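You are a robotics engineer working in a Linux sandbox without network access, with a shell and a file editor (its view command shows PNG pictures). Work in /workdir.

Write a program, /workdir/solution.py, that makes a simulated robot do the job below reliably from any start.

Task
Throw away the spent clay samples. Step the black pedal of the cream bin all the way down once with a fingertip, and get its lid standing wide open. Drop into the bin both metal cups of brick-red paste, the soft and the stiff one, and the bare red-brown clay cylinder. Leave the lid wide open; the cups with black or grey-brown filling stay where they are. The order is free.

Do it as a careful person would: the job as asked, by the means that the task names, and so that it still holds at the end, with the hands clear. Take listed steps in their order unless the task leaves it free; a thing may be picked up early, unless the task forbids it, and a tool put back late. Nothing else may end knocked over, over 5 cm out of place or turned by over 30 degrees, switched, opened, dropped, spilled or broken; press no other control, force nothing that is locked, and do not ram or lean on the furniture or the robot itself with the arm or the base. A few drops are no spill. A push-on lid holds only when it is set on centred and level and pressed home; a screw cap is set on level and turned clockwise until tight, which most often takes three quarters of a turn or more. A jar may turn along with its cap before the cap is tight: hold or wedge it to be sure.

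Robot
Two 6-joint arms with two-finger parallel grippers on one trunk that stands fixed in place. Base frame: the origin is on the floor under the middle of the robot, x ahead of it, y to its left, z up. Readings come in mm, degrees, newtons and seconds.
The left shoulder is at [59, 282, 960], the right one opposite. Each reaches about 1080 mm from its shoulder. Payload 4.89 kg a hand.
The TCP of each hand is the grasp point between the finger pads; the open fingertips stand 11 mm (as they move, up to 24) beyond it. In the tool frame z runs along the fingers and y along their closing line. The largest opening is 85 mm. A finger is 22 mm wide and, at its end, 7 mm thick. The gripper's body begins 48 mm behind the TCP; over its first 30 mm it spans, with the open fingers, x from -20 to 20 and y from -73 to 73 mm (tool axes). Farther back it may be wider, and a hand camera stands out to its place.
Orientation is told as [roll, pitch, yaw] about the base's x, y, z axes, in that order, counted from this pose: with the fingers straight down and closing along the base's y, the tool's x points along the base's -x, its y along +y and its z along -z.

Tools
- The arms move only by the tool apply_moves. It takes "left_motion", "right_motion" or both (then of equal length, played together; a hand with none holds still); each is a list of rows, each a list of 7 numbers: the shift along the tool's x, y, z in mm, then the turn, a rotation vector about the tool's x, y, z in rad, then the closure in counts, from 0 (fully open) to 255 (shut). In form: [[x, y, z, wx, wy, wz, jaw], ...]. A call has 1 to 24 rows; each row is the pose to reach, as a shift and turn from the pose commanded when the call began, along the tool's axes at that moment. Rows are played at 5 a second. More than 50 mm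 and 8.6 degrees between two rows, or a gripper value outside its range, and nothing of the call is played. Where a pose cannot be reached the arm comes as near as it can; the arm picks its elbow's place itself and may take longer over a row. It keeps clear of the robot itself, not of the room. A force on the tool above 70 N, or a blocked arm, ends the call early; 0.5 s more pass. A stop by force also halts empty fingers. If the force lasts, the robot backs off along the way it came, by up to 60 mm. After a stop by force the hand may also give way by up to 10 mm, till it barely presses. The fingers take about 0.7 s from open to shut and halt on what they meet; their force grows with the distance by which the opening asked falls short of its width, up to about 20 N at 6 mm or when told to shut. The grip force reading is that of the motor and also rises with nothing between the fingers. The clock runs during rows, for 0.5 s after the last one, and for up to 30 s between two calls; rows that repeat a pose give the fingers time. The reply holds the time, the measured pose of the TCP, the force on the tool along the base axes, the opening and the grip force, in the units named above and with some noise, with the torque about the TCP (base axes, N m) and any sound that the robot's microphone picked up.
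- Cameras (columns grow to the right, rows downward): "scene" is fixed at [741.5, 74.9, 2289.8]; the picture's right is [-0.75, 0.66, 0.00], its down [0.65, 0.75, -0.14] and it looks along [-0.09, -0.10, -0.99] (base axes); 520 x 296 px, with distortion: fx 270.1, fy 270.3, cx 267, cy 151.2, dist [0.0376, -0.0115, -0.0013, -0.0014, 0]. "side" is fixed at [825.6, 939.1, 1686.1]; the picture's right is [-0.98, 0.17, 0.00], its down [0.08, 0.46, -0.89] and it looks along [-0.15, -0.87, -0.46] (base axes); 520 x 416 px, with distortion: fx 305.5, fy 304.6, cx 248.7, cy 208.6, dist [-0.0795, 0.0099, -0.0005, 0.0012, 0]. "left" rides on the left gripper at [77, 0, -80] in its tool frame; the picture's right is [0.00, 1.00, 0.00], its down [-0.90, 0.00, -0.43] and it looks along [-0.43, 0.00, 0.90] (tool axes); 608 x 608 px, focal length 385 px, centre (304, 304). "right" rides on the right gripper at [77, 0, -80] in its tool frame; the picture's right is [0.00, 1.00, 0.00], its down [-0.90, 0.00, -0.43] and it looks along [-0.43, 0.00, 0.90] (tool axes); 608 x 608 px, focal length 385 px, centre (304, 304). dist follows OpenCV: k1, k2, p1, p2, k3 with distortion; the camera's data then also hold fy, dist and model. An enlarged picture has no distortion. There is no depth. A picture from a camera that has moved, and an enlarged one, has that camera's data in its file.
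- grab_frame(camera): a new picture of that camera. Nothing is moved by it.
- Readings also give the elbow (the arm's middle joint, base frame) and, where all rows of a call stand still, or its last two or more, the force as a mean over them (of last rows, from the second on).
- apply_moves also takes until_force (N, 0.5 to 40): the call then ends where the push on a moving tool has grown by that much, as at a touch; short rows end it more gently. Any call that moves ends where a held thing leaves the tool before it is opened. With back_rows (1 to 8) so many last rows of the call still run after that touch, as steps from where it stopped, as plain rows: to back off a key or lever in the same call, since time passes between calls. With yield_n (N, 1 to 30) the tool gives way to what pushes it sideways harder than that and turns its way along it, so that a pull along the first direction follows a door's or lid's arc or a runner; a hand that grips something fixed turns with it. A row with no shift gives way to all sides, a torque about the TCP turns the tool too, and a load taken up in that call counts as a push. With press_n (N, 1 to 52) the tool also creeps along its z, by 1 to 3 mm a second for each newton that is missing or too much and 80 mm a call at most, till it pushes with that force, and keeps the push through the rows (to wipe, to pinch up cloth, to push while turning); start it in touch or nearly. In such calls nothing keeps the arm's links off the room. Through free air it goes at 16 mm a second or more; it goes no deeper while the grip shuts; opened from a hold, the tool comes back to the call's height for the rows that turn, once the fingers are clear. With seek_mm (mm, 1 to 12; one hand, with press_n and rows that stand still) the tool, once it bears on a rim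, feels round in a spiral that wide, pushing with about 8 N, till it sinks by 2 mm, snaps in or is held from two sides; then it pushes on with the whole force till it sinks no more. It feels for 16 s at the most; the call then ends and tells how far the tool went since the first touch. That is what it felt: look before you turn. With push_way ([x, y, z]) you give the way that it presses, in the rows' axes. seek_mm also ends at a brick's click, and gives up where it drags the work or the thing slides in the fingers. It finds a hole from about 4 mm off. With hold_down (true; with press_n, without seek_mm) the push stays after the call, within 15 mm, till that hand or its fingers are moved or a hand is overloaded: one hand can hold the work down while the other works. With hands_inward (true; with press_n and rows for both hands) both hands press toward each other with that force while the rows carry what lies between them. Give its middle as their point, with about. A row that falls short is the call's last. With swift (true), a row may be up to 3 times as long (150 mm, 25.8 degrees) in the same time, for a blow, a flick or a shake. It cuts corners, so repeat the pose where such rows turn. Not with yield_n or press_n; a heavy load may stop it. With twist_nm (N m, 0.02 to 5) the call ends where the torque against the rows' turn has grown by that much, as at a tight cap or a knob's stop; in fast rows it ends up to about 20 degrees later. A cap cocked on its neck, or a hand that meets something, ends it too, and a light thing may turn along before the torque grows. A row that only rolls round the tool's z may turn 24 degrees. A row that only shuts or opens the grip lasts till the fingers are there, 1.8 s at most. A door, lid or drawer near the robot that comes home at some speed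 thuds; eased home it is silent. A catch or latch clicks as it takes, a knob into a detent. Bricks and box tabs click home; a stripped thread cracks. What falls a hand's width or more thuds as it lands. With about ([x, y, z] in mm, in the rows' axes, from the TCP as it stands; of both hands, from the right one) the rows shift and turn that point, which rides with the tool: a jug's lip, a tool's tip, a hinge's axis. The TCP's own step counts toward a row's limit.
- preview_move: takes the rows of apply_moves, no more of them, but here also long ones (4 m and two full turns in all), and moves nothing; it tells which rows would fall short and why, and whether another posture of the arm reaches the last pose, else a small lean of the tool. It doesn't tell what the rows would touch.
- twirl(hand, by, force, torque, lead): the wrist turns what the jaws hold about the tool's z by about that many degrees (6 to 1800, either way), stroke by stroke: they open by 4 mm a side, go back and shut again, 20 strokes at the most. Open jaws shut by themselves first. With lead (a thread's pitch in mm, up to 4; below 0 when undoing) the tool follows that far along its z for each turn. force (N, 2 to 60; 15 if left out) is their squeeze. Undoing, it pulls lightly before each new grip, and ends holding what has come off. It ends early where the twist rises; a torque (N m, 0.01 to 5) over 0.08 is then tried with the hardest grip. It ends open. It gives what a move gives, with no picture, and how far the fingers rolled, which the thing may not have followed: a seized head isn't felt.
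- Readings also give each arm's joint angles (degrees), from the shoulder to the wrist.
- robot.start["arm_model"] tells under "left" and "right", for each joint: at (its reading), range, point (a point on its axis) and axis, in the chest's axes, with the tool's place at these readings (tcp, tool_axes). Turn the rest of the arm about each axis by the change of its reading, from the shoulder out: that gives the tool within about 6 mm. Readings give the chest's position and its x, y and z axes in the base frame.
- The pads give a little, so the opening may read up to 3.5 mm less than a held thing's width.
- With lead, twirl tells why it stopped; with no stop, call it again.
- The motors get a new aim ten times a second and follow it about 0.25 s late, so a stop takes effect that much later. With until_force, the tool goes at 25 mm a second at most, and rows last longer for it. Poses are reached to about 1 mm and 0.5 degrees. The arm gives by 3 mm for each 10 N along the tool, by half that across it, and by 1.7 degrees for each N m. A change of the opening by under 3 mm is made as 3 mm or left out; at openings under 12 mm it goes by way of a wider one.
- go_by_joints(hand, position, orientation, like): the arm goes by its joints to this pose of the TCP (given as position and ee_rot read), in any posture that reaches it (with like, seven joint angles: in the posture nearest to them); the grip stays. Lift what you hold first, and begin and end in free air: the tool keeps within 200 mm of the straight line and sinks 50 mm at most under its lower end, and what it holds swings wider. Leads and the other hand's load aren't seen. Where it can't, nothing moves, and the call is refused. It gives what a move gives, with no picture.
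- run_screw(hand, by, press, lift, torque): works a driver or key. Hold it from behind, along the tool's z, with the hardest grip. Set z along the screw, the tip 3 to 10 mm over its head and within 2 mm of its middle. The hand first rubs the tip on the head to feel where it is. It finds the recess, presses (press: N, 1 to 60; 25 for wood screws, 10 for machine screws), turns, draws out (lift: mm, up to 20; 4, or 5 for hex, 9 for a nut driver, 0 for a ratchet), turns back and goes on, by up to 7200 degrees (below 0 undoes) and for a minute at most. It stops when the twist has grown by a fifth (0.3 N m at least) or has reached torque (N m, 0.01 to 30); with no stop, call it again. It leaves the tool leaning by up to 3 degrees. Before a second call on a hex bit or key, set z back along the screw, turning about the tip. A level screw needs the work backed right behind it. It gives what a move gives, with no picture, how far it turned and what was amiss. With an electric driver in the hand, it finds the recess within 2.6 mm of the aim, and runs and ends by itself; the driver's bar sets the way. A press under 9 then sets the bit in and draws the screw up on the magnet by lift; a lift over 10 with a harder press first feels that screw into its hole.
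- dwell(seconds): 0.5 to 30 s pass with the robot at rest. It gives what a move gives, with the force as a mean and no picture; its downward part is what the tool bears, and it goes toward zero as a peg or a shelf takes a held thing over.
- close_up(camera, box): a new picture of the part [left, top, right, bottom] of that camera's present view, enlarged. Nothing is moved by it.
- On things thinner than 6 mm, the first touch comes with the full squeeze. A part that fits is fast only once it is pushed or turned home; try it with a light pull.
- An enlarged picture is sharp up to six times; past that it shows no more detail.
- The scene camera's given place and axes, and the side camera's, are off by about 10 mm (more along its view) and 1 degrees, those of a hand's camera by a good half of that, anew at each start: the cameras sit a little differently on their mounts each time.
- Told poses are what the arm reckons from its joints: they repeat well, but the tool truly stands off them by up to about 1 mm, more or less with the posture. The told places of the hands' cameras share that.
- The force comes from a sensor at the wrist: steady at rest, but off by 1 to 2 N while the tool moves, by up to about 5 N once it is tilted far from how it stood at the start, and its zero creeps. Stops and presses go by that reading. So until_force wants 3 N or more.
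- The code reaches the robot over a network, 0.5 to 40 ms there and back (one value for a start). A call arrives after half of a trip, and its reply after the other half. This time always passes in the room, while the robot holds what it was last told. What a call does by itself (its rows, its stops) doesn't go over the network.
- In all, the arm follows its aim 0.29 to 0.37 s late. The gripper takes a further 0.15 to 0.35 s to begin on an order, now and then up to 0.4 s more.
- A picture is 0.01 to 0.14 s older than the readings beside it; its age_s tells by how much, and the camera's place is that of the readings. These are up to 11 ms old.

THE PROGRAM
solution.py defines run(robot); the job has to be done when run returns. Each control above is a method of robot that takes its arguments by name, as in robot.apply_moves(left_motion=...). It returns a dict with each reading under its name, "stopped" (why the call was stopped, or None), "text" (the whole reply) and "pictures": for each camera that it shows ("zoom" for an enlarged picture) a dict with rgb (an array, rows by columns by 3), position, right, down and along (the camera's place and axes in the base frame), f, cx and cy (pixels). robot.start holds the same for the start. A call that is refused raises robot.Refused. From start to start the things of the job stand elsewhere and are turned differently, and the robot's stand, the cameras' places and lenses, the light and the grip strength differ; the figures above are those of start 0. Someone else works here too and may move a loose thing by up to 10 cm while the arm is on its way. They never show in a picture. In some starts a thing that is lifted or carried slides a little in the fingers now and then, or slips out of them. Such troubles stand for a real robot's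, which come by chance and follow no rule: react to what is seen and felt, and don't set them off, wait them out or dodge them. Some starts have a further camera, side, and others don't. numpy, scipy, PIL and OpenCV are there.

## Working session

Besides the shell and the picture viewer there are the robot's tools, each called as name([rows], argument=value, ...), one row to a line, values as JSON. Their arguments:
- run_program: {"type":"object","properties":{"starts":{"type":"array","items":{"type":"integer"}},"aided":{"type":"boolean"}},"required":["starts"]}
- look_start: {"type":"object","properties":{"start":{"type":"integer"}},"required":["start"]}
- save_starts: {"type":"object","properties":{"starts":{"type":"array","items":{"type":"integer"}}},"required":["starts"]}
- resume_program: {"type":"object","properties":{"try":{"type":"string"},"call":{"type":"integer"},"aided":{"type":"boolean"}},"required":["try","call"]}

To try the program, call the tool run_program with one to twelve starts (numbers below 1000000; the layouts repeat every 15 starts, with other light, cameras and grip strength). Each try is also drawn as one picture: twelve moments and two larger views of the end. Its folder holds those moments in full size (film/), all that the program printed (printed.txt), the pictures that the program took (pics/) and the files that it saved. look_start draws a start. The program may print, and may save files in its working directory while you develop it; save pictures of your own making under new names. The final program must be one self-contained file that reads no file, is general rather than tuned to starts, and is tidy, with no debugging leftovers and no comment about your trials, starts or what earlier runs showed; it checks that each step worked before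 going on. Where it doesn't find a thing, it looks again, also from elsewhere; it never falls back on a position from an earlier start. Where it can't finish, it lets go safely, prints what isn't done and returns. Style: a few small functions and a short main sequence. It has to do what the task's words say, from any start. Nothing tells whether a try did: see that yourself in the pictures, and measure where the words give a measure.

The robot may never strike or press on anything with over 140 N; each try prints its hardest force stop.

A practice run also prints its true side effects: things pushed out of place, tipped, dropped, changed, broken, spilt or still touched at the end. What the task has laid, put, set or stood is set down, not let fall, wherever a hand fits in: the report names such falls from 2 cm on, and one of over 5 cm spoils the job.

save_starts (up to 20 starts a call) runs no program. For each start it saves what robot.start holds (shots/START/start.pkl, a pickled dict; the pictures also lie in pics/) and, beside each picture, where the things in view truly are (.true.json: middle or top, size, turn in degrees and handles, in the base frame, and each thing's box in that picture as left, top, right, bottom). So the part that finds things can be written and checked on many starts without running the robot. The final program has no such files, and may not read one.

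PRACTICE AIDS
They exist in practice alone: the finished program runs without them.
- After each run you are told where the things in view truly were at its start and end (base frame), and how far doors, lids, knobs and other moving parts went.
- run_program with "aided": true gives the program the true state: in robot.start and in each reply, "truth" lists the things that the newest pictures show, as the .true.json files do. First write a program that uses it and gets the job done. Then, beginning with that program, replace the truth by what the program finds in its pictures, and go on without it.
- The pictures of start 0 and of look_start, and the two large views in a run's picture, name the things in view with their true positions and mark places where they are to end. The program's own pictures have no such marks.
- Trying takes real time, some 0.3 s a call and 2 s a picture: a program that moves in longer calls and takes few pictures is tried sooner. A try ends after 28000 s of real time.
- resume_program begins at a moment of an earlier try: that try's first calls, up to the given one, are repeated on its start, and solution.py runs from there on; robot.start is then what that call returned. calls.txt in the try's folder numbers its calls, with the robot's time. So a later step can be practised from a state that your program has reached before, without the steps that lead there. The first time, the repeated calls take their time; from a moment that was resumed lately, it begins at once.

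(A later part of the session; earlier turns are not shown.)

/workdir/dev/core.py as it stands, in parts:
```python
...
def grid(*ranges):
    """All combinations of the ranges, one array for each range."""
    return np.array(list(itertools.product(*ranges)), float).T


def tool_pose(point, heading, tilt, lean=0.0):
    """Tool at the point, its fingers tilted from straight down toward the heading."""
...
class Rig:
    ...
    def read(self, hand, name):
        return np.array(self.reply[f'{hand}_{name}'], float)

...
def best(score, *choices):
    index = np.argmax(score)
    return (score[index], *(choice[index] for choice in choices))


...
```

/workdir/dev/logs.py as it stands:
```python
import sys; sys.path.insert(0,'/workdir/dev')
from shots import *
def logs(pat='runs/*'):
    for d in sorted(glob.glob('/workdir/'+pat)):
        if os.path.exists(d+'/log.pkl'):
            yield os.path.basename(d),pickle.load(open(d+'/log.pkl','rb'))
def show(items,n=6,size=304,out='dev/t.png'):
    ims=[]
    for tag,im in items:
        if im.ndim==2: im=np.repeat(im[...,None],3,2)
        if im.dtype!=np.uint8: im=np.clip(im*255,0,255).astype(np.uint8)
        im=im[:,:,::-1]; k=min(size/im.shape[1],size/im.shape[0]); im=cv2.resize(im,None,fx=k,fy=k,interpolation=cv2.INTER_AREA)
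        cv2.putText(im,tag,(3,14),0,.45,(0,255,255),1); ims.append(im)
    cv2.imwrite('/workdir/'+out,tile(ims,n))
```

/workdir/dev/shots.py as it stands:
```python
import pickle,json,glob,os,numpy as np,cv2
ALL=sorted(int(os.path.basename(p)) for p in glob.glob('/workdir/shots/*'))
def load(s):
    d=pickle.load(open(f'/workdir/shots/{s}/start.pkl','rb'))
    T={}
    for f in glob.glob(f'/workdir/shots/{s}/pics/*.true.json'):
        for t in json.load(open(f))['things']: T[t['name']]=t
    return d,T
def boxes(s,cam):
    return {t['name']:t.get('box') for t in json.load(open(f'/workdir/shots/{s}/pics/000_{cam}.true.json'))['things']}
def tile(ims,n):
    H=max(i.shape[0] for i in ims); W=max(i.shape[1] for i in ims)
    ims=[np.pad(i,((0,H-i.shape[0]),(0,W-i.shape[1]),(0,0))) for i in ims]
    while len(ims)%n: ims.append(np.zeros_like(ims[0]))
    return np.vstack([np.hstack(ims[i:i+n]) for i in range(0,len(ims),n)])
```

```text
truly, at the end (base frame, mm): pedal middle [744.0, -304.0, 909.0], turned to -0.0 degrees (shut 0.0, open 6.0); pedal bin lid middle [740.0, -155.0, 1233.0], turned to -0.0 degrees (shut 0.0, open 94.0); stiff paste cup middle [654.0, 35.0, 895.0], turned 124.0 degrees; pedal bin middle [740.0, -154.0, 1042.0], turned 2.0 degrees; stiff clay core middle [623.0, 127.0, 908.0], turned 141.0 degrees; soft paste cup middle [926.0, 86.0, 899.0], turned 176.0 degrees; wet soil tin middle [900.0, -360.0, 884.0], turned -90.0 degrees; sealant penetrometer start button middle [901.0, -180.0, 979.0], slid to -0.0 (shut 0.0, open 4.0); asphalt specimen middle [930.0, -500.0, 902.0], turned 171.0 degrees; sealant penetrometer middle [1030.0, -155.0, 1177.0], turned -90.0 degrees; joint sealant tin middle [1050.0, -155.0, 1060.0], turned 180.0 degrees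; bath cabinet left drawer middle [708.0, -262.0, 613.0], slid to 0.0 (shut 0.0, open 360.0); sealant penetrometer cone middle [1050.0, -155.0, 1181.0], slid to 0.0 (shut 0.0, open 35.0); bath cabinet right drawer middle [708.0, -558.0, 613.0], slid to 0.0 (shut 0.0, open 360.0)
truly, parts that move: pedal turns from 0 (shut) to 6 (open) degrees: -0 at the start, -0 to -0 on the way, -0 at the end; pedal bin lid turns from 0 (shut) to 94 (open) degrees: -0 at the start, -0 to -0 on the way, -0 at the end; sealant penetrometer power switch turns from -7 (shut) to 7 (open) degrees: 7 at the start, 7 to 7 on the way, 7 at the end; sealant penetrometer cone slides from 0 (shut) to 35 (open) mm: 0 at the start, 0 to 0 on the way, 0 at the end; sealant penetrometer zero button slides from 0 (shut) to 4 (open) mm: -0 at the start, -0 to -0 on the way, -0 at the end; sealant penetrometer start button slides from 0 (shut) to 4 (open) mm: -0 at the start, -0 to -0 on the way, -0 at the end; bath cabinet left drawer slides from 0 (shut) to 360 (open) mm: 0 at the start, 0 to 0 on the way, 0 at the end; bath cabinet right drawer slides from 0 (shut) to 360 (open) mm: 0 at the start, 0 to 0 on the way, 0 at the end
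half 8.2 left [330.2, 430.0, 1300.2] [0.0, -0.1, -0.1] F [0.7, 0.3, -0.2] w 35.1 stop None {'pedal': -0.0, 'pedal bin lid': -0.0} []
look 20 left 20.0
look 13.1 left [483.4, 17.0, 1108.9] [-0.1, -32.5, -31.6] F [0.1, -0.6, 0.5] w 35.1 stop None {'pedal': -0.0, 'pedal bin lid': -0.0} []
look 60 left 20.0
look 16.2 left [663.1, 109.9, 1108.9] [0.0, -32.2, -71.5] F [0.3, -0.6, 0.0] w 35.1 stop None {'pedal': -0.0, 'pedal bin lid': -0.0} []
half 25.7 right [330.2, -430.4, 1299.9] [0.1, -0.1, -0.1] F [0.1, 0.0, -0.1] w 35.1 stop None {'pedal': -0.0, 'pedal bin lid': -0.0} []
look 20 right 20.0
look 29.3 right [437.7, -185.9, 1108.7] [0.0, -32.1, 8.5] F [-1.8, 0.0, -0.2] w 35.1 stop None {'pedal': -0.0, 'pedal bin lid': -0.0} []
look 60 right 20.0
look 32.2 right [555.8, -361.2, 1109.3] [-0.2, -32.7, 48.1] F [-2.4, -0.6, 0.6] w 35.1 stop None {'pedal': -0.0, 'pedal bin lid': -0.0} []
opening 3.3006881993000143 right
above 46.0 right [746.9, -357.3, 1070.1] [-0.1, -35.0, 92.2] F [-1.9, -2.6, 1.7] w 0.0 stop None {'pedal': -0.0, 'pedal bin lid': -0.0} []

start 48: the program ran to its end; ended at 54 s after 33 calls; force stops 0; side effects: none; picture: runs/011_start48/film.png
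truly, at the start (base frame, mm): pedal middle [546.0, 201.0, 909.0], turned to -0.0 degrees (shut 0.0, open 6.0); pedal bin lid middle [643.0, 314.0, 1233.0], turned to -0.0 degrees (shut 0.0, open 94.0); stiff paste cup middle [269.0, 695.0, 895.0], turned -64.0 degrees; pedal bin middle [644.0, 315.0, 1042.0], turned -41.0 degrees; stiff clay core middle [398.0, 735.0, 908.0], turned -74.0 degrees; soft paste cup middle [543.0, 765.0, 899.0], turned 78.0 degrees
truly, at the end (base frame, mm): pedal middle [546.0, 201.0, 909.0], turned to -0.0 degrees (shut 0.0, open 6.0); pedal bin lid middle [643.0, 314.0, 1233.0], turned to -0.0 degrees (shut 0.0, open 94.0); stiff paste cup middle [269.0, 695.0, 895.0], turned -64.0 degrees; pedal bin middle [644.0, 315.0, 1042.0], turned -41.0 degrees; stiff clay core middle [398.0, 735.0, 908.0], turned -74.0 degrees; soft paste cup middle [543.0, 765.0, 899.0], turned 78.0 degrees; sealant penetrometer power switch middle [768.0, 504.0, 973.0], turned to 7.0 degrees (shut -7.0, open 7.0); sealant penetrometer zero button middle [749.0, 525.0, 979.0], slid to -0.0 (shut 0.0, open 4.0); wet soil tin middle [856.0, 417.0, 884.0], turned -45.0 degrees; sealant penetrometer start button middle [729.0, 545.0, 979.0], slid to -0.0 (shut 0.0, open 4.0); bath cabinet left drawer middle [650.0, 351.0, 613.0], slid to 0.0 (shut 0.0, open 360.0)
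truly, parts that move: pedal turns from 0 (shut) to 6 (open) degrees: -0 at the start, -0 to -0 on the way, -0 at the end; pedal bin lid turns from 0 (shut) to 94 (open) degrees: -0 at the start, -0 to -0 on the way, -0 at the end; sealant penetrometer start button slides from 0 (shut) to 4 (open) mm: -0 at the start, -0 to -0 on the way, -0 at the end; sealant penetrometer zero button slides from 0 (shut) to 4 (open) mm: -0 at the start, -0 to -0 on the way, -0 at the end; sealant penetrometer power switch turns from -7 (shut) to 7 (open) degrees: 7 at the start, 7 to 7 on the way, 7 at the end; bath cabinet left drawer slides from 0 (shut) to 360 (open) mm: 0 at the start, 0 to 0 on the way, 0 at the end
half 7.8 left [330.0, 430.2, 1299.7] [0.0, 0.0, 0.0] F [-0.2, -0.4, -0.1] w 34.7 stop None {'pedal': -0.0, 'pedal bin lid': -0.0} []
look 20 left 20.0
look 10.9 left [363.4, 280.0, 1109.3] [0.2, -32.7, 5.9] F [-0.3, 2.4, 0.7] w 34.7 stop None {'pedal': -0.0, 'pedal bin lid': -0.0} []
look 60 left 20.0
STOPPED the pose was not reached
look 15.9 left [380.7, 372.0, 1108.5] [-0.2, -32.7, -11.2] F [0.1, 1.2, -0.6] w 34.7 stop None {'pedal': -0.0, 'pedal bin lid': -0.0} []
STOPPED the pose was not reached
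half 24.7 right [330.0, -430.2, 1299.8] [-0.1, -0.1, 0.0] F [0.3, 0.4, 0.2] w 34.7 stop None {'pedal': -0.0, 'pedal bin lid': -0.0} []
look 20 right 20.0
look 30.1 right [449.8, 92.2, 1110.3] [0.4, -32.5, 45.8] F [0.3, -1.1, -0.1] w 34.7 stop None {'pedal': -0.0, 'pedal bin lid': -0.0} []
look 60 right 20.0
look 33.2 right [630.7, 9.4, 1109.5] [0.0, -32.4, 86.0] F [0.6, -0.6, 0.1] w 34.7 stop None {'pedal': -0.0, 'pedal bin lid': -0.0} []
opening 20.05959561009775 right
above 51.3 right [511.5, 161.7, 1070.1] [-0.1, -35.1, 49.3] F [-0.3, -0.6, -0.2] w 0.0 stop None {'pedal': -0.0, 'pedal bin lid': -0.0} []

start 49: the program ran to its end; ended at 50 s after 25 calls; force stops 0; side effects: none; picture: runs/011_start49/film.png
truly, at the start (base frame, mm): pedal middle [535.0, -178.0, 909.0], turned to -0.0 degrees (shut 0.0, open 6.0); pedal bin lid middle [683.0, -158.0, 1233.0], turned to -0.0 degrees (shut 0.0, open 94.0); stiff paste cup middle [641.0, 159.0, 895.0], turned 146.0 degrees; pedal bin middle [684.0, -158.0, 1042.0], turned -82.0 degrees; stiff clay core middle [701.0, 464.0, 908.0], turned -68.0 degrees; soft paste cup middle [923.0, 99.0, 899.0], turned -148.0 degrees
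truly, at the end (base frame, mm): pedal middle [535.0, -178.0, 909.0], turned to -0.0 degrees (shut 0.0, open 6.0); pedal bin lid middle [683.0, -158.0, 1233.0], turned to -0.0 degrees (shut 0.0, open 94.0); stiff paste cup middle [641.0, 159.0, 895.0], turned 146.0 degrees; pedal bin middle [684.0, -158.0, 1042.0], turned -82.0 degrees; stiff clay core middle [701.0, 464.0, 908.0], turned -68.0 degrees; soft paste cup middle [923.0, 99.0, 899.0], turned -148.0 degrees; bath cabinet left drawer middle [708.0, -212.0, 613.0], slid to 0.0 (shut 0.0, open 360.0); wet soil tin middle [900.0, -310.0, 884.0], turned -90.0 degrees
truly, parts that move: pedal turns from 0 (shut) to 6 (open) degrees: -0 at the start, -0 to -0 on the way, -0 at the end; pedal bin lid turns from 0 (shut) to 94 (open) degrees: -0 at the start, -0 to -0 on the way, -0 at the end; sealant penetrometer start button slides from 0 (shut) to 4 (open) mm: -0 at the start, -0 to -0 on the way, -0 at the end; sealant penetrometer zero button slides from 0 (shut) to 4 (open) mm: -0 at the start, -0 to -0 on the way, -0 at the end; sealant penetrometer power switch turns from -7 (shut) to 7 (open) degrees: 7 at the start, 7 to 7 on the way, 7 at the end; bath cabinet left drawer slides from 0 (shut) to 360 (open) mm: 0 at the start, 0 to 0 on the way, 0 at the end
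half 8.4 left [330.2, 430.2, 1299.8] [0.0, 0.1, 0.1] F [0.1, -0.7, 0.1] w 34.8 stop None {'pedal': -0.0, 'pedal bin lid': -0.0} []
look 20 left 20.0
look 13.3 left [434.7, -0.6, 1109.2] [0.1, -32.3, -33.0] F [-0.5, 0.2, 0.5] w 34.8 stop None {'pedal': -0.0, 'pedal bin lid': -0.0} []
look 60 left 20.0
look 16.4 left [586.6, 136.5, 1109.0] [0.1, -32.8, -73.0] F [-1.4, -0.6, -0.4] w 34.8 stop None {'pedal': -0.0, 'pedal bin lid': -0.0} []
half 25.0 right [330.1, -430.7, 1300.2] [0.0, 0.0, -0.1] F [0.1, -0.2, -0.3] w 35.5 stop None {'pedal': -0.0, 'pedal bin lid': -0.0} []
look 20 right 20.0
look 28.5 right [403.8, -206.8, 1109.2] [-0.2, -32.5, 7.3] F [0.1, -2.3, -1.1] w 35.5 stop None {'pedal': -0.0, 'pedal bin lid': -0.0} []
look 60 right 20.0
look 31.4 right [480.0, -386.7, 1107.6] [0.1, -32.6, 46.8] F [-0.8, -0.4, -0.2] w 35.5 stop None {'pedal': -0.0, 'pedal bin lid': -0.0} []
opening 20.775 left
above 47.5 left [483.1, -185.7, 1069.3] [0.4, -35.2, 8.0] F [0.2, 0.2, 1.6] w 0.0 stop None {'pedal': -0.0, 'pedal bin lid': -0.0} []

start 57: the program ran to its end; ended at 49 s after 24 calls; force stops 0; side effects: none; picture: runs/011_start57/film.png
truly, at the start (base frame, mm): pedal middle [545.0, -59.0, 909.0], turned to -0.0 degrees (shut 0.0, open 6.0); pedal bin lid middle [692.0, -37.0, 1233.0], turned to -0.0 degrees (shut 0.0, open 94.0); stiff paste cup middle [688.0, 209.0, 895.0], turned -151.0 degrees; pedal bin middle [693.0, -37.0, 1042.0], turned -81.0 degrees; stiff clay core middle [715.0, 427.0, 908.0], turned -43.0 degrees; soft paste cup middle [933.0, 231.0, 899.0], turned 7.0 degrees
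truly, at the end (base frame, mm): pedal middle [545.0, -59.0, 909.0], turned to -0.0 degrees (shut 0.0, open 6.0); pedal bin lid middle [692.0, -37.0, 1233.0], turned to -0.0 degrees (shut 0.0, open 94.0); stiff paste cup middle [688.0, 209.0, 895.0], turned -151.0 degrees; pedal bin middle [693.0, -37.0, 1042.0], turned -81.0 degrees; stiff clay core middle [715.0, 427.0, 908.0], turned -43.0 degrees; soft paste cup middle [933.0, 231.0, 899.0], turned 7.0 degrees; sealant penetrometer start button middle [901.0, -80.0, 979.0], slid to -0.0 (shut 0.0, open 4.0); sealant penetrometer zero button middle [901.0, -108.0, 979.0], slid to -0.0 (shut 0.0, open 4.0); sealant penetrometer power switch middle [899.0, -137.0, 973.0], turned to 7.0 degrees (shut -7.0, open 7.0); bath cabinet left drawer middle [708.0, -162.0, 613.0], slid to 0.0 (shut 0.0, open 360.0); wet soil tin middle [900.0, -260.0, 884.0], turned -90.0 degrees
truly, parts that move: pedal turns from 0 (shut) to 6 (open) degrees: -0 at the start, -0 to -0 on the way, -0 at the end; pedal bin lid turns from 0 (shut) to 94 (open) degrees: -0 at the start, -0 to -0 on the way, -0 at the end; soil penetrometer power switch turns from -7 (shut) to 7 (open) degrees: 7 at the start, 7 to 7 on the way, 7 at the end; soil penetrometer start button slides from 0 (shut) to 4 (open) mm: -0 at the start, -0 to -0 on the way, -0 at the end; sealant penetrometer power switch turns from -7 (shut) to 7 (open) degrees: 7 at the start, 7 to 7 on the way, 7 at the end; sealant penetrometer zero button slides from 0 (shut) to 4 (open) mm: -0 at the start, -0 to -0 on the way, -0 at the end; sealant penetrometer start button slides from 0 (shut) to 4 (open) mm: -0 at the start, -0 to -0 on the way, -0 at the end; bath cabinet left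 drawer slides from 0 (shut) to 360 (open) mm: 0 at the start, 0 to 0 on the way, 0 at the end
half 8.6 left [330.0, 429.7, 1300.1] [0.0, 0.0, 0.0] F [0.7, -0.9, -0.1] w 35.2 stop None {'pedal': -0.0, 'pedal bin lid': -0.0} []
look 20 left 20.0
look 12.9 left [430.7, 83.8, 1108.9] [0.0, -32.5, -22.9] F [1.2, -0.8, -0.8] w 35.2 stop None {'pedal': -0.0, 'pedal bin lid': -0.0} []
look 60 left 20.0
look 16.1 left [556.2, 225.1, 1109.1] [-0.1, -32.4, -63.1] F [0.7, 0.9, -0.7] w 35.2 stop None {'pedal': -0.0, 'pedal bin lid': -0.0} []
half 24.9 right [329.9, -430.2, 1299.5] [0.1, 0.0, 0.0] F [0.5, -0.2, -0.1] w 34.8 stop None {'pedal': -0.0, 'pedal bin lid': -0.0} []
look 20 right 20.0
look 28.9 right [390.3, -135.4, 1108.5] [-0.1, -32.3, 16.8] F [-0.3, 0.6, 0.2] w 34.8 stop None {'pedal': -0.0, 'pedal bin lid': -0.0} []
look 60 right 20.0
look 32.0 right [526.7, -296.7, 1109.5] [-0.1, -32.7, 57.2] F [-0.5, 0.6, 0.5] w 34.8 stop None {'pedal': -0.0, 'pedal bin lid': -0.0} []
opening 20.775 left
above 46.6 left [494.7, -67.3, 1070.5] [-0.3, -35.0, 9.2] F [1.5, -1.4, -1.3] w 0.0 stop None {'pedal': -0.0, 'pedal bin lid': -0.0} []

start 70: the program ran to its end; ended at 51 s after 25 calls; force stops 0; side effects: none; picture: runs/011_start70/film.png
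truly, at the start (base frame, mm): pedal middle [590.0, -210.0, 909.0], turned to -0.0 degrees (shut 0.0, open 6.0); pedal bin lid middle [738.0, -223.0, 1233.0], turned to -0.0 degrees (shut 0.0, open 94.0); stiff paste cup middle [680.0, 218.0, 895.0], turned 110.0 degrees; pedal bin middle [739.0, -223.0, 1042.0], turned -95.0 degrees; stiff clay core middle [673.0, 462.0, 908.0], turned 133.0 degrees; soft paste cup middle [950.0, 145.0, 899.0], turned -116.0 degrees
truly, at the end (base frame, mm): pedal middle [590.0, -210.0, 909.0], turned to -0.0 degrees (shut 0.0, open 6.0); pedal bin lid middle [738.0, -223.0, 1233.0], turned to -0.0 degrees (shut 0.0, open 94.0); stiff paste cup middle [680.0, 218.0, 895.0], turned 110.0 degrees; pedal bin middle [739.0, -223.0, 1042.0], turned -95.0 degrees; stiff clay core middle [673.0, 462.0, 908.0], turned 133.0 degrees; soft paste cup middle [950.0, 145.0, 899.0], turned -116.0 degrees; bath cabinet left drawer middle [758.0, -262.0, 613.0], slid to 0.0 (shut 0.0, open 360.0); wet soil tin middle [950.0, -360.0, 884.0], turned -90.0 degrees
truly, parts that move: pedal turns from 0 (shut) to 6 (open) degrees: -0 at the start, -0 to -0 on the way, -0 at the end; pedal bin lid turns from 0 (shut) to 94 (open) degrees: -0 at the start, -0 to -0 on the way, -0 at the end; soil penetrometer power switch turns from -7 (shut) to 7 (open) degrees: 7 at the start, 7 to 7 on the way, 7 at the end; sealant penetrometer start button slides from 0 (shut) to 4 (open) mm: -0 at the start, -0 to -0 on the way, -0 at the end; sealant penetrometer zero button slides from 0 (shut) to 4 (open) mm: -0 at the start, -0 to -0 on the way, -0 at the end; sealant penetrometer power switch turns from -7 (shut) to 7 (open) degrees: 7 at the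 start, 7 to 7 on the way, 7 at the end; bath cabinet left drawer slides from 0 (shut) to 360 (open) mm: 0 at the start, 0 to 0 on the way, 0 at the end
half 8.2 left [329.7, 430.0, 1300.5] [0.0, 0.1, 0.0] F [0.0, -0.2, 0.1] w 35.2 stop None {'pedal': -0.0, 'pedal bin lid': -0.0} []
look 20 left 20.0
look 13.5 left [514.0, -59.8, 1108.8] [0.0, -32.4, -36.7] F [0.3, 0.6, 0.6] w 35.2 stop None {'pedal': -0.0, 'pedal bin lid': -0.0} []
look 60 left 20.0
look 16.5 left [668.6, 85.3, 1109.4] [0.1, -32.4, -76.9] F [0.1, -0.3, 0.5] w 35.2 stop None {'pedal': -0.0, 'pedal bin lid': -0.0} []
half 25.9 right [329.9, -430.1, 1299.7] [0.0, 0.0, 0.0] F [0.5, 0.4, -0.5] w 35.2 stop None {'pedal': -0.0, 'pedal bin lid': -0.0} []
look 20 right 20.0
look 29.2 right [424.5, -251.6, 1109.4] [-0.2, -32.4, 3.2] F [0.4, 0.6, 0.9] w 35.2 stop None {'pedal': -0.0, 'pedal bin lid': -0.0} []
look 60 right 20.0
look 32.3 right [536.1, -418.0, 1108.8] [0.3, -32.7, 42.8] F [-0.1, 2.1, -0.2] w 35.2 stop None {'pedal': -0.0, 'pedal bin lid': -0.0} []
opening 20.775 left
above 49.0 left [536.9, -205.5, 1069.0] [0.1, -34.9, -5.3] F [0.6, 0.7, 0.7] w 0.0 stop None {'pedal': -0.0, 'pedal bin lid': -0.0} []

start 92: the program ran to its end; ended at 53 s after 25 calls; force stops 0; side effects: none; picture: runs/011_start92/film.png
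truly, at the start (base frame, mm): pedal middle [875.0, -177.0, 909.0], turned to -0.0 degrees (shut 0.0, open 6.0); pedal bin lid middle [840.0, -32.0, 1233.0], turned to -0.0 degrees (shut 0.0, open 94.0); stiff paste cup middle [778.0, 270.0, 895.0], turned -48.0 degrees; pedal bin middle [840.0, -31.0, 1042.0], turned 13.0 degrees; stiff clay core middle [829.0, 513.0, 908.0], turned 46.0 degrees; soft paste cup middle [1047.0, 240.0, 899.0], turned 165.0 degrees
truly, at the end (base frame, mm): pedal middle [875.0, -177.0, 909.0], turned to -0.0 degrees (shut 0.0, open 6.0); pedal bin lid middle [840.0, -32.0, 1233.0], turned to -0.0 degrees (shut 0.0, open 94.0); stiff paste cup middle [778.0, 270.0, 895.0], turned -48.0 degrees; pedal bin middle [840.0, -31.0, 1042.0], turned 13.0 degrees; stiff clay core middle [829.0, 513.0, 908.0], turned 46.0 degrees; soft paste cup middle [1047.0, 240.0, 899.0], turned 165.0 degrees; sealant penetrometer power switch middle [1049.0, -137.0, 973.0], turned to 7.0 degrees (shut -7.0, open 7.0); sealant penetrometer zero button middle [1051.0, -108.0, 979.0], slid to -0.0 (shut 0.0, open 4.0); wet soil tin middle [1050.0, -260.0, 884.0], turned -90.0 degrees; sealant penetrometer start button middle [1051.0, -80.0, 979.0], slid to -0.0 (shut 0.0, open 4.0); sealant penetrometer middle [1180.0, -55.0, 1177.0], turned -90.0 degrees; bath cabinet left drawer middle [858.0, -162.0, 613.0], slid to 0.0 (shut 0.0, open 360.0); joint sealant tin middle [1200.0, -55.0, 1060.0], turned 180.0 degrees; sealant penetrometer cone middle [1200.0, -55.0, 1181.0], slid to 0.0 (shut 0.0, open 35.0); bath cabinet right drawer middle [858.0, -458.0, 613.0], slid to 0.0 (shut 0.0, open 360.0)
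truly, parts that move: pedal turns from 0 (shut) to 6 (open) degrees: -0 at the start, -0 to -0 on the way, -0 at the end; pedal bin lid turns from 0 (shut) to 94 (open) degrees: -0 at the start, -0 to -0 on the way, -0 at the end; soil penetrometer power switch turns from -7 (shut) to 7 (open) degrees: 7 at the start, 7 to 7 on the way, 7 at the end; sealant penetrometer power switch turns from -7 (shut) to 7 (open) degrees: 7 at the start, 7 to 7 on the way, 7 at the end; sealant penetrometer zero button slides from 0 (shut) to 4 (open) mm: -0 at the start, -0 to -0 on the way, -0 at the end; sealant penetrometer start button slides from 0 (shut) to 4 (open) mm: -0 at the start, -0 to -0 on the way, -0 at the end; sealant penetrometer cone slides from 0 (shut) to 35 (open) mm: 0 at the start, 0 to 0 on the way, 0 at the end; bath cabinet left drawer slides from 0 (shut) to 360 (open) mm: 0 at the start, 0 to 0 on the way, 0 at the end
half 8.9 left [330.0, 429.8, 1299.7] [0.0, 0.0, 0.0] F [-0.2, -0.5, -0.1] w 35.1 stop None {'pedal': -0.0, 'pedal bin lid': -0.0} []
look 20 left 20.0
look 13.6 left [546.5, 84.2, 1109.1] [-0.2, -32.4, -21.9] F [-0.7, -1.4, 1.1] w 35.1 stop None {'pedal': -0.0, 'pedal bin lid': -0.0} []
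look 60 left 20.0
look 16.7 left [716.2, 245.0, 1109.7] [0.2, -32.4, -62.1] F [0.6, -1.5, 0.0] w 35.1 stop None {'pedal': -0.0, 'pedal bin lid': -0.0} []
half 25.9 right [330.2, -429.9, 1299.5] [0.0, 0.1, 0.0] F [-0.2, 1.1, -0.7] w 35.1 stop None {'pedal': -0.0, 'pedal bin lid': -0.0} []
look 20 right 20.0
look 30.4 right [549.4, -120.0, 1109.8] [-0.1, -32.6, 17.9] F [-0.9, 0.9, 0.7] w 35.1 stop None {'pedal': -0.0, 'pedal bin lid': -0.0} []
look 60 right 20.0
look 33.5 right [692.9, -279.9, 1108.7] [0.0, -32.3, 57.9] F [-0.6, 1.4, 0.6] w 35.1 stop None {'pedal': -0.0, 'pedal bin lid': -0.0} []
opening 2.206779534562481 right
above 50.4 right [884.0, -228.9, 1069.7] [-0.5, -34.7, 103.0] F [-0.1, 1.8, 1.6] w 0.0 stop None {'pedal': -0.0, 'pedal bin lid': -0.0} []

start 137: the program ran to its end; ended at 54 s after 25 calls; force stops 0; side effects: none; picture: runs/011_start137/film.png
truly, at the start (base frame, mm): pedal middle [875.0, -177.0, 909.0], turned to -0.0 degrees (shut 0.0, open 6.0); pedal bin lid middle [840.0, -32.0, 1233.0], turned to -0.0 degrees (shut 0.0, open 94.0); stiff paste cup middle [778.0, 270.0, 895.0], turned -48.0 degrees; pedal bin middle [840.0, -31.0, 1042.0], turned 13.0 degrees; stiff clay core middle [829.0, 513.0, 908.0], turned 46.0 degrees; soft paste cup middle [1047.0, 240.0, 899.0], turned 165.0 degrees
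truly, at the end (base frame, mm): pedal middle [875.0, -177.0, 909.0], turned to -0.0 degrees (shut 0.0, open 6.0); pedal bin lid middle [840.0, -32.0, 1233.0], turned to -0.0 degrees (shut 0.0, open 94.0); stiff paste cup middle [778.0, 270.0, 895.0], turned -48.0 degrees; pedal bin middle [840.0, -31.0, 1042.0], turned 13.0 degrees; stiff clay core middle [829.0, 513.0, 908.0], turned 46.0 degrees; soft paste cup middle [1047.0, 240.0, 899.0], turned 165.0 degrees; sealant penetrometer power switch middle [1049.0, -137.0, 973.0], turned to 7.0 degrees (shut -7.0, open 7.0); sealant penetrometer zero button middle [1051.0, -108.0, 979.0], slid to -0.0 (shut 0.0, open 4.0); wet soil tin middle [1050.0, -260.0, 884.0], turned -90.0 degrees; sealant penetrometer start button middle [1051.0, -80.0, 979.0], slid to -0.0 (shut 0.0, open 4.0); asphalt specimen middle [1080.0, -400.0, 902.0], turned 171.0 degrees; sealant penetrometer middle [1180.0, -55.0, 1177.0], turned -90.0 degrees; bath cabinet left drawer middle [858.0, -162.0, 613.0], slid to 0.0 (shut 0.0, open 360.0); joint sealant tin middle [1200.0, -55.0, 1060.0], turned 180.0 degrees; sealant penetrometer cone middle [1200.0, -55.0, 1181.0], slid to 0.0 (shut 0.0, open 35.0); bath cabinet right drawer middle [858.0, -458.0, 613.0], slid to 0.0 (shut 0.0, open 360.0)
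truly, parts that move: pedal turns from 0 (shut) to 6 (open) degrees: -0 at the start, -0 to -0 on the way, -0 at the end; pedal bin lid turns from 0 (shut) to 94 (open) degrees: -0 at the start, -0 to -0 on the way, -0 at the end; soil penetrometer power switch turns from -7 (shut) to 7 (open) degrees: 7 at the start, 7 to 7 on the way, 7 at the end; soil penetrometer zero button slides from 0 (shut) to 4 (open) mm: -0 at the start, -0 to -0 on the way, -0 at the end; soil penetrometer start button slides from 0 (shut) to 4 (open) mm: -0 at the start, -0 to -0 on the way, -0 at the end; sealant penetrometer power switch turns from -7 (shut) to 7 (open) degrees: 7 at the start, 7 to 7 on the way, 7 at the end; sealant penetrometer zero button slides from 0 (shut) to 4 (open) mm: -0 at the start, -0 to -0 on the way, -0 at the end; sealant penetrometer start button slides from 0 (shut) to 4 (open) mm: -0 at the start, -0 to -0 on the way, -0 at the end
half 8.2 left [330.2, 429.7, 1300.1] [0.0, 0.0, 0.0] F [0.2, -0.5, -1.1] w 35.2 stop None {'pedal': -0.0, 'pedal bin lid': -0.0} []
look 20 left 20.0
look 12.9 left [562.6, 67.9, 1108.5] [0.1, -32.3, -22.1] F [0.5, 0.8, -1.3] w 35.2 stop None {'pedal': -0.0, 'pedal bin lid': -0.0} []
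look 60 left 20.0
look 15.9 left [691.4, 244.2, 1109.5] [0.0, -32.6, -62.2] F [0.3, -0.4, -0.7] w 35.2 stop None {'pedal': -0.0, 'pedal bin lid': -0.0} []
half 25.1 right [329.7, -429.8, 1299.7] [0.0, 0.0, 0.0] F [-0.4, 0.5, 0.3] w 34.8 stop None {'pedal': -0.0, 'pedal bin lid': -0.0} []
look 20 right 20.0
look 29.6 right [571.9, -114.3, 1109.8] [-0.1, -32.5, 17.7] F [0.0, -0.1, 1.0] w 34.8 stop None {'pedal': -0.0, 'pedal bin lid': -0.0} []
look 60 right 20.0
look 32.6 right [666.6, -290.8, 1108.4] [0.0, -32.7, 57.9] F [1.1, 0.1, 1.6] w 34.8 stop None {'pedal': -0.0, 'pedal bin lid': -0.0} []
opening 2.206779534562481 right
above 50.4 right [885.0, -228.4, 1069.8] [-0.5, -34.9, 103.0] F [2.7, -0.3, 0.7] w 0.0 stop None {'pedal': -0.0, 'pedal bin lid': -0.0} []

start 138: the program ran to its end; ended at 55 s after 33 calls; force stops 0; side effects: none; picture: runs/011_start138/film.png
truly, at the start (base frame, mm): pedal middle [546.0, 201.0, 909.0], turned to -0.0 degrees (shut 0.0, open 6.0); pedal bin lid middle [643.0, 314.0, 1233.0], turned to -0.0 degrees (shut 0.0, open 94.0); stiff paste cup middle [269.0, 695.0, 895.0], turned -64.0 degrees; pedal bin middle [644.0, 315.0, 1042.0], turned -41.0 degrees; stiff clay core middle [398.0, 735.0, 908.0], turned -74.0 degrees; soft paste cup middle [543.0, 765.0, 899.0], turned 78.0 degrees
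truly, at the end (base frame, mm): pedal middle [546.0, 201.0, 909.0], turned to -0.0 degrees (shut 0.0, open 6.0); pedal bin lid middle [643.0, 314.0, 1233.0], turned to -0.0 degrees (shut 0.0, open 94.0); stiff paste cup middle [269.0, 695.0, 895.0], turned -64.0 degrees; pedal bin middle [644.0, 315.0, 1042.0], turned -41.0 degrees; stiff clay core middle [398.0, 735.0, 908.0], turned -74.0 degrees; soft paste cup middle [543.0, 765.0, 899.0], turned 78.0 degrees; sealant penetrometer zero button middle [749.0, 525.0, 979.0], slid to -0.0 (shut 0.0, open 4.0); wet soil tin middle [856.0, 417.0, 884.0], turned -45.0 degrees; sealant penetrometer start button middle [729.0, 545.0, 979.0], slid to -0.0 (shut 0.0, open 4.0); bath cabinet left drawer middle [650.0, 351.0, 613.0], slid to 0.0 (shut 0.0, open 360.0)
truly, parts that move: pedal turns from 0 (shut) to 6 (open) degrees: -0 at the start, -0 to -0 on the way, -0 at the end; pedal bin lid turns from 0 (shut) to 94 (open) degrees: -0 at the start, -0 to -0 on the way, -0 at the end; sealant penetrometer start button slides from 0 (shut) to 4 (open) mm: -0 at the start, -0 to -0 on the way, -0 at the end; sealant penetrometer zero button slides from 0 (shut) to 4 (open) mm: -0 at the start, -0 to -0 on the way, -0 at the end; sealant penetrometer power switch turns from -7 (shut) to 7 (open) degrees: 7 at the start, 7 to 7 on the way, 7 at the end; bath cabinet left drawer slides from 0 (shut) to 360 (open) mm: 0 at the start, 0 to 0 on the way, 0 at the end
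half 8.2 left [329.9, 429.7, 1300.1] [-0.1, 0.0, -0.1] F [-0.1, -0.1, -0.2] w 35.2 stop None {'pedal': -0.0, 'pedal bin lid': -0.0} []
look 20 left 20.0
look 11.4 left [361.5, 290.8, 1109.0] [0.3, -32.4, 5.9] F [-0.1, 1.6, -0.7] w 35.2 stop None {'pedal': -0.0, 'pedal bin lid': -0.0} []
look 60 left 20.0
STOPPED the pose was not reached
look 16.8 left [368.9, 363.5, 1108.8] [0.3, -32.4, -9.0] F [0.1, 0.9, -0.6] w 35.2 stop None {'pedal': -0.0, 'pedal bin lid': -0.0} []
STOPPED the pose was not reached
half 25.9 right [329.9, -430.0, 1299.7] [-0.1, 0.0, 0.1] F [0.1, -0.4, 0.0] w 35.2 stop None {'pedal': -0.0, 'pedal bin lid': -0.0} []
look 20 right 20.0
look 31.4 right [445.5, 94.9, 1110.1] [0.3, -32.4, 45.8] F [2.7, -0.9, -0.4] w 35.2 stop None {'pedal': -0.0, 'pedal bin lid': -0.0} []
look 60 right 20.0
look 34.6 right [624.4, 16.5, 1110.4] [-0.2, -32.6, 86.1] F [1.7, 1.1, -1.0] w 35.2 stop None {'pedal': -0.0, 'pedal bin lid': -0.0} []
opening 20.05959561009775 right
above 52.9 right [511.1, 162.1, 1069.6] [-0.3, -35.1, 49.0] F [2.6, -0.9, 0.0] w 0.0 stop None {'pedal': -0.0, 'pedal bin lid': -0.0} []

start 23: the program ran to its end; ended at 53 s after 25 calls; force stops 0; side effects: none; picture: runs/011_start23/film.png
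truly, at the start (base frame, mm): pedal middle [630.0, -200.0, 909.0], turned to -0.0 degrees (shut 0.0, open 6.0); pedal bin lid middle [779.0, -200.0, 1233.0], turned to -0.0 degrees (shut 0.0, open 94.0); stiff paste cup middle [745.0, 147.0, 895.0], turned -75.0 degrees; pedal bin middle [780.0, -200.0, 1042.0], turned -90.0 degrees; stiff clay core middle [882.0, 375.0, 908.0], turned 47.0 degrees; soft paste cup middle [977.0, 186.0, 899.0], turned 68.0 degrees
truly, at the end (base frame, mm): pedal middle [630.0, -200.0, 909.0], turned to -0.0 degrees (shut 0.0, open 6.0); pedal bin lid middle [779.0, -200.0, 1233.0], turned to -0.0 degrees (shut 0.0, open 94.0); stiff paste cup middle [745.0, 147.0, 895.0], turned -75.0 degrees; pedal bin middle [780.0, -200.0, 1042.0], turned -90.0 degrees; stiff clay core middle [882.0, 375.0, 908.0], turned 47.0 degrees; soft paste cup middle [977.0, 186.0, 899.0], turned 68.0 degrees; wet soil tin middle [950.0, -310.0, 884.0], turned -90.0 degrees; bath cabinet left drawer middle [758.0, -212.0, 613.0], slid to 0.0 (shut 0.0, open 360.0); asphalt specimen middle [980.0, -450.0, 902.0], turned 171.0 degrees
truly, parts that move: pedal turns from 0 (shut) to 6 (open) degrees: -0 at the start, -0 to -0 on the way, -0 at the end; pedal bin lid turns from 0 (shut) to 94 (open) degrees: -0 at the start, -0 to -0 on the way, -0 at the end; soil penetrometer power switch turns from -7 (shut) to 7 (open) degrees: 7 at the start, 7 to 7 on the way, 7 at the end; soil penetrometer zero button slides from 0 (shut) to 4 (open) mm: -0 at the start, -0 to -0 on the way, -0 at the end; soil penetrometer start button slides from 0 (shut) to 4 (open) mm: -0 at the start, -0 to -0 on the way, -0 at the end; sealant penetrometer cone slides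 from 0 (shut) to 35 (open) mm: 0 at the start, 0 to 0 on the way, 0 at the end; sealant penetrometer start button slides from 0 (shut) to 4 (open) mm: -0 at the start, -0 to -0 on the way, -0 at the end; sealant penetrometer zero button slides from 0 (shut) to 4 (open) mm: -0 at the start, -0 to -0 on the way, -0 at the end
half 8.4 left [330.4, 429.9, 1300.1] [-0.1, 0.1, 0.0] F [-0.3, 0.4, -0.3] w 34.7 stop None {'pedal': -0.0, 'pedal bin lid': -0.0} []
look 20 left 20.0
look 13.7 left [552.6, -21.3, 1108.6] [0.2, -32.4, -34.4] F [0.7, 1.2, 0.1] w 35.3 stop None {'pedal': -0.0, 'pedal bin lid': -0.0} []
look 60 left 20.0
look 16.9 left [708.3, 69.9, 1109.3] [0.0, -32.4, -74.4] F [0.3, 2.3, 0.3] w 35.3 stop None {'pedal': -0.0, 'pedal bin lid': -0.0} []
half 26.9 right [330.2, -430.2, 1300.4] [0.0, 0.0, 0.0] F [0.1, 0.2, 0.2] w 35.3 stop None {'pedal': -0.0, 'pedal bin lid': -0.0} []
look 20 right 20.0
look 30.6 right [466.6, -229.5, 1108.8] [0.2, -32.4, 5.7] F [-1.0, 0.9, 0.1] w 35.3 stop None {'pedal': -0.0, 'pedal bin lid': -0.0} []
look 60 right 20.0
look 33.6 right [578.5, -397.3, 1109.5] [-0.1, -32.4, 45.6] F [-0.9, 0.8, 0.1] w 35.3 stop None {'pedal': -0.0, 'pedal bin lid': -0.0} []
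opening 20.775 left
above 50.8 left [576.8, -199.8, 1069.6] [-0.1, -34.9, 0.1] F [1.0, 0.4, 1.1] w 0.0 stop None {'pedal': -0.0, 'pedal bin lid': -0.0} []
```

```bash
cd /workdir && python3 -c "
import sys; sys.path.insert(0,'dev')
from logs import *
it=[]
for d,L in logs('runs/011*'):
    if d[9:] in ('30','32','48','70','137'):
      for tag,p,T,r in L:
        if p['rgb'].shape[0]==608: it.append((d[9:]+' '+tag,p['rgb']))
show(it,8,240)
"
```

```text
(no output)
```

View /workdir/dev/t.png

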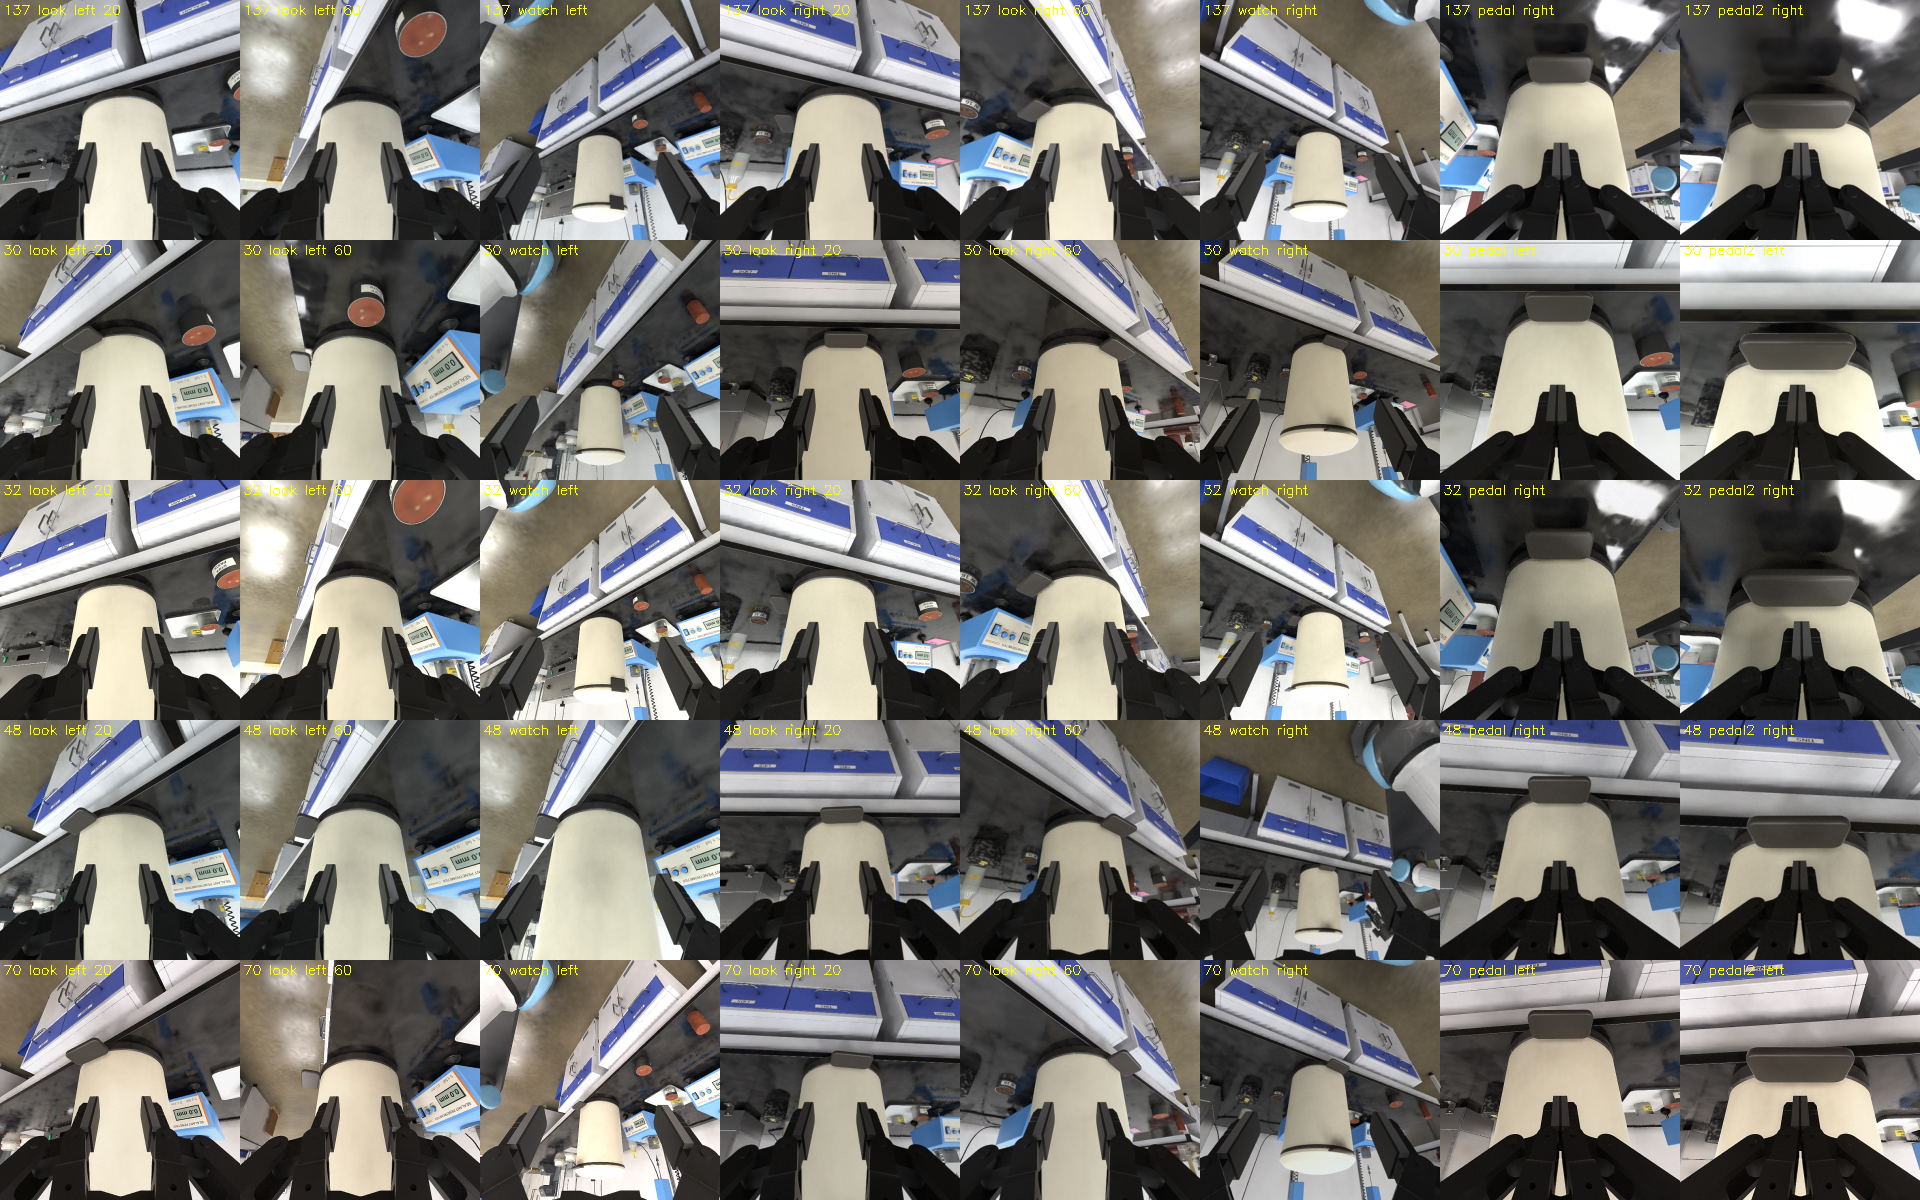

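```bash
cd /workdir && python3 -c "
import sys; sys.path.insert(0,'dev')
from logs import *
for d,L in logs('runs/011_start48'):
      for tag,p,T,r in L:
        if tag.startswith('look left'): print(tag, r['text'][:900]); print()
d,T=load(48)
for j in d['arm_model']['left']['joints'] if 'joints' in d['arm_model']['left'] else d['arm_model']['left']: print(j)
"; cat runs/011_start48/calls.txt | sed -n 5,20p
```

```text
look left 20 t: 10.9
left_position: [363.4, 280.0, 1109.3]
left_ee_rot: [0.2, -32.7, 5.9]
left_wrist_force: [-0.3, 2.4, 0.7]
left_ft_torque: [-0.27, 0.05, -0.16]
left_width: 34.7
left_gripper_force: 0.0
left_joint angles: [6.4, -42.5, 0.0, 134.5, 124.0, 96.8, 10.4]
left_elbow: [-225.9, 445.0, 1273.0]
right_position: [330.0, -430.2, 1299.8]
right_ee_rot: [-0.1, -0.1, 0.0]
right_wrist_force: [0.0, 0.1, 0.1]
right_ft_torque: [-0.01, -0.02, 0.0]
right_width: 85.1
right_gripper_force: 0.0
right_joint angles: [-31.8, -27.9, 0.0, 86.2, 58.3, 90.0, -31.8]
right_elbow: [-104.9, -309.1, 1336.0]
left joints allow a turn about the tool's z of: [180.0, -160.0]
chest position: [0.0, 0.0, 960.0]
chest axes: [[1.0, 0.0, 0.0], [0.0, 1.0, 0.0], [0.0, 0.0, 1.0]]

look left 60 t: 15.9
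left_position: [380.7, 372.0, 1108.5]
left_ee_rot: [-0.2, -32.7, -11.2]
left_wrist_force: [0.1, 1.2, -0.6]
left_ft_torque: [-0.14, 0.01, -0.08]
left_width: 34.7
left_gripper_force: 0.0
left_joint angles: [-37.3, -53.1, 0.0, 134.6, 104.5, 66.0, -43.5]
left_elbow: [-205.9, 209.0, 1215.0]
left hand out of reach, approached as far as the arm can: row 1 (row 1: the arm would meet the robot's body; short by 6.0 mm and 1.0 degrees)
right_position: [330.0, -430.2, 1299.8]
right_ee_rot: [-0.1, -0.1, 0.0]
right_wrist_force: [0.3, 0.3, 0.0]
right_ft_torque: [-0.05, 0.04, 0.0]
right_width: 85.1
right_gripper_force: 0.1
right_joint angles: [-31.8, -27.9, 0.0, 86.2, 58.3, 90.0, -31.8]
right_elbow: [-105.1, -309.0, 1336.0]
left joints allow a turn about the tool's z of: [130.0, 0.0]
chest position: [0.0, 0.0, 960.0]
chest axes: [[1.0, 0.0, 0.0], [0.0, 1.0, 0.0], [0.0, 0.0, 1.0]]

at
range
point
axis
slides
tcp
tool_axes
5 10.9 s apply_moves
6 10.9 s grab_frame
7 12.5 s apply_moves
8 13.4 s apply_moves
9 14.2 s apply_moves
10 15.1 s apply_moves
11 15.9 s apply_moves
12 15.9 s grab_frame
13 18.2 s apply_moves
14 19.0 s apply_moves
15 19.9 s apply_moves
16 20.7 s apply_moves
17 21.6 s apply_moves
18 22.4 s apply_moves
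19 22.4 s grab_frame
20 24.7 s apply_moves
```

```bash
cd /workdir && cat > dev/vision.py <<'E'


# ---------------------------------------------------------------- seeing

class View:
    """A picture, freed of distortion, and the camera that took it."""

    def __init__(self, picture, offset=(0, 0, 0)):
        self.focal, self.centre = picture['f'], np.array([picture['cx'], picture['cy']])
        self.axes = np.array([picture[name] for name in ('right', 'down', 'along')], float)
        self.origin = picture['position'] + offset @ self.axes
        rgb = picture['rgb']
        if 'dist' in picture:
            lens = np.array([[self.focal, 0, self.centre[0]], [0, picture['fy'], self.centre[1]], [0, 0, 1]])
            rgb = cv2.undistort(rgb, lens, np.array(picture['dist']))
        self.red, self.green, self.blue = np.log(cv2.GaussianBlur(rgb / 1.0, (0, 0), 0.7) + 12).transpose(2, 0, 1)

    def pixels(self, points):
        local = (points - self.origin) @ self.axes.T
        return self.centre + self.focal * local[..., :2] / np.maximum(local[..., 2:], 1)

    def ground(self, pixels, height):
        """Where the rays through these pixels come down to this height."""
        rays = (pixels - self.centre) / self.focal @ self.axes[:2] + self.axes[2]
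        return self.origin + rays * (height - self.origin[2]) / np.minimum(rays[..., 2:], -0.01)

    def light(self, points):
        """The logarithm of the brightness at these points; not a number outside the picture."""
        return ndimage.map_coordinates(self.red, np.moveaxis(self.pixels(points)[..., ::-1], -1, 0), order=1, cval=np.nan)

    def edge(self, points, to_bright, widths):
        """From 0 to 1, how much of an outline shows as a step from dark to bright."""
        steps = [self.light(points + width * to_bright) - self.light(points - width * to_bright) for width in widths]
        return np.clip(np.nan_to_num(steps) / 0.6, -0.3, 1).mean((0, -1))


def search(score, guess, spans):
    """The best score and its parameters, from ever finer grids round the guess."""
    steps = grid(*[np.linspace(-span, span, 11) if span else [0] for span in spans]).T
    for scale in (1, 0.25, 0.06):
        trials = guess + scale * steps
        top, guess = best(score(trials), trials)
    return top, guess
E
cat > dev/dbg.py <<'E'
import sys; sys.path.insert(0,'dev')
from logs import *
exec(open('dev/core.py').read()+open('dev/vision.py').read())
it=[]
for d,L in logs('runs/011*'):
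    if d[9:] in ('30','48'):
      for tag,p,T,r in L:
        if tag in('look right 20','look left 20'):
            h=tag.split()[1]; v=View(p); ro,pi,ya=r[h+'_ee_rot']; P=tool_pose(np.array(r[h+'_position']),ya,-pi,ro); w=r[h+'_width']
            im=cv2.resize(p['rgb'][300:480,184:424],None,fx=4,fy=4,interpolation=cv2.INTER_CUBIC)
            im=(255*(im/255.)**.6).astype(np.uint8)
            z=24-13*(w/85)**2
            for s in(-1,1):
                pts=np.array([[-11,s*w/2,z-30],[-11,s*w/2,z],[11,s*w/2,z],[11,s*(w/2+7),z]])
                uv=(v.pixels(pts@P[:3,:3].T+P[:3,3])-[184,300])*4
                cv2.polylines(im,[uv.astype(np.int32)],False,(0,255,0),1)
            it.append((d[9:]+' '+tag,im))
show(it,2,900)
E
python3 dev/dbg.py
```

```text
(no output)
```

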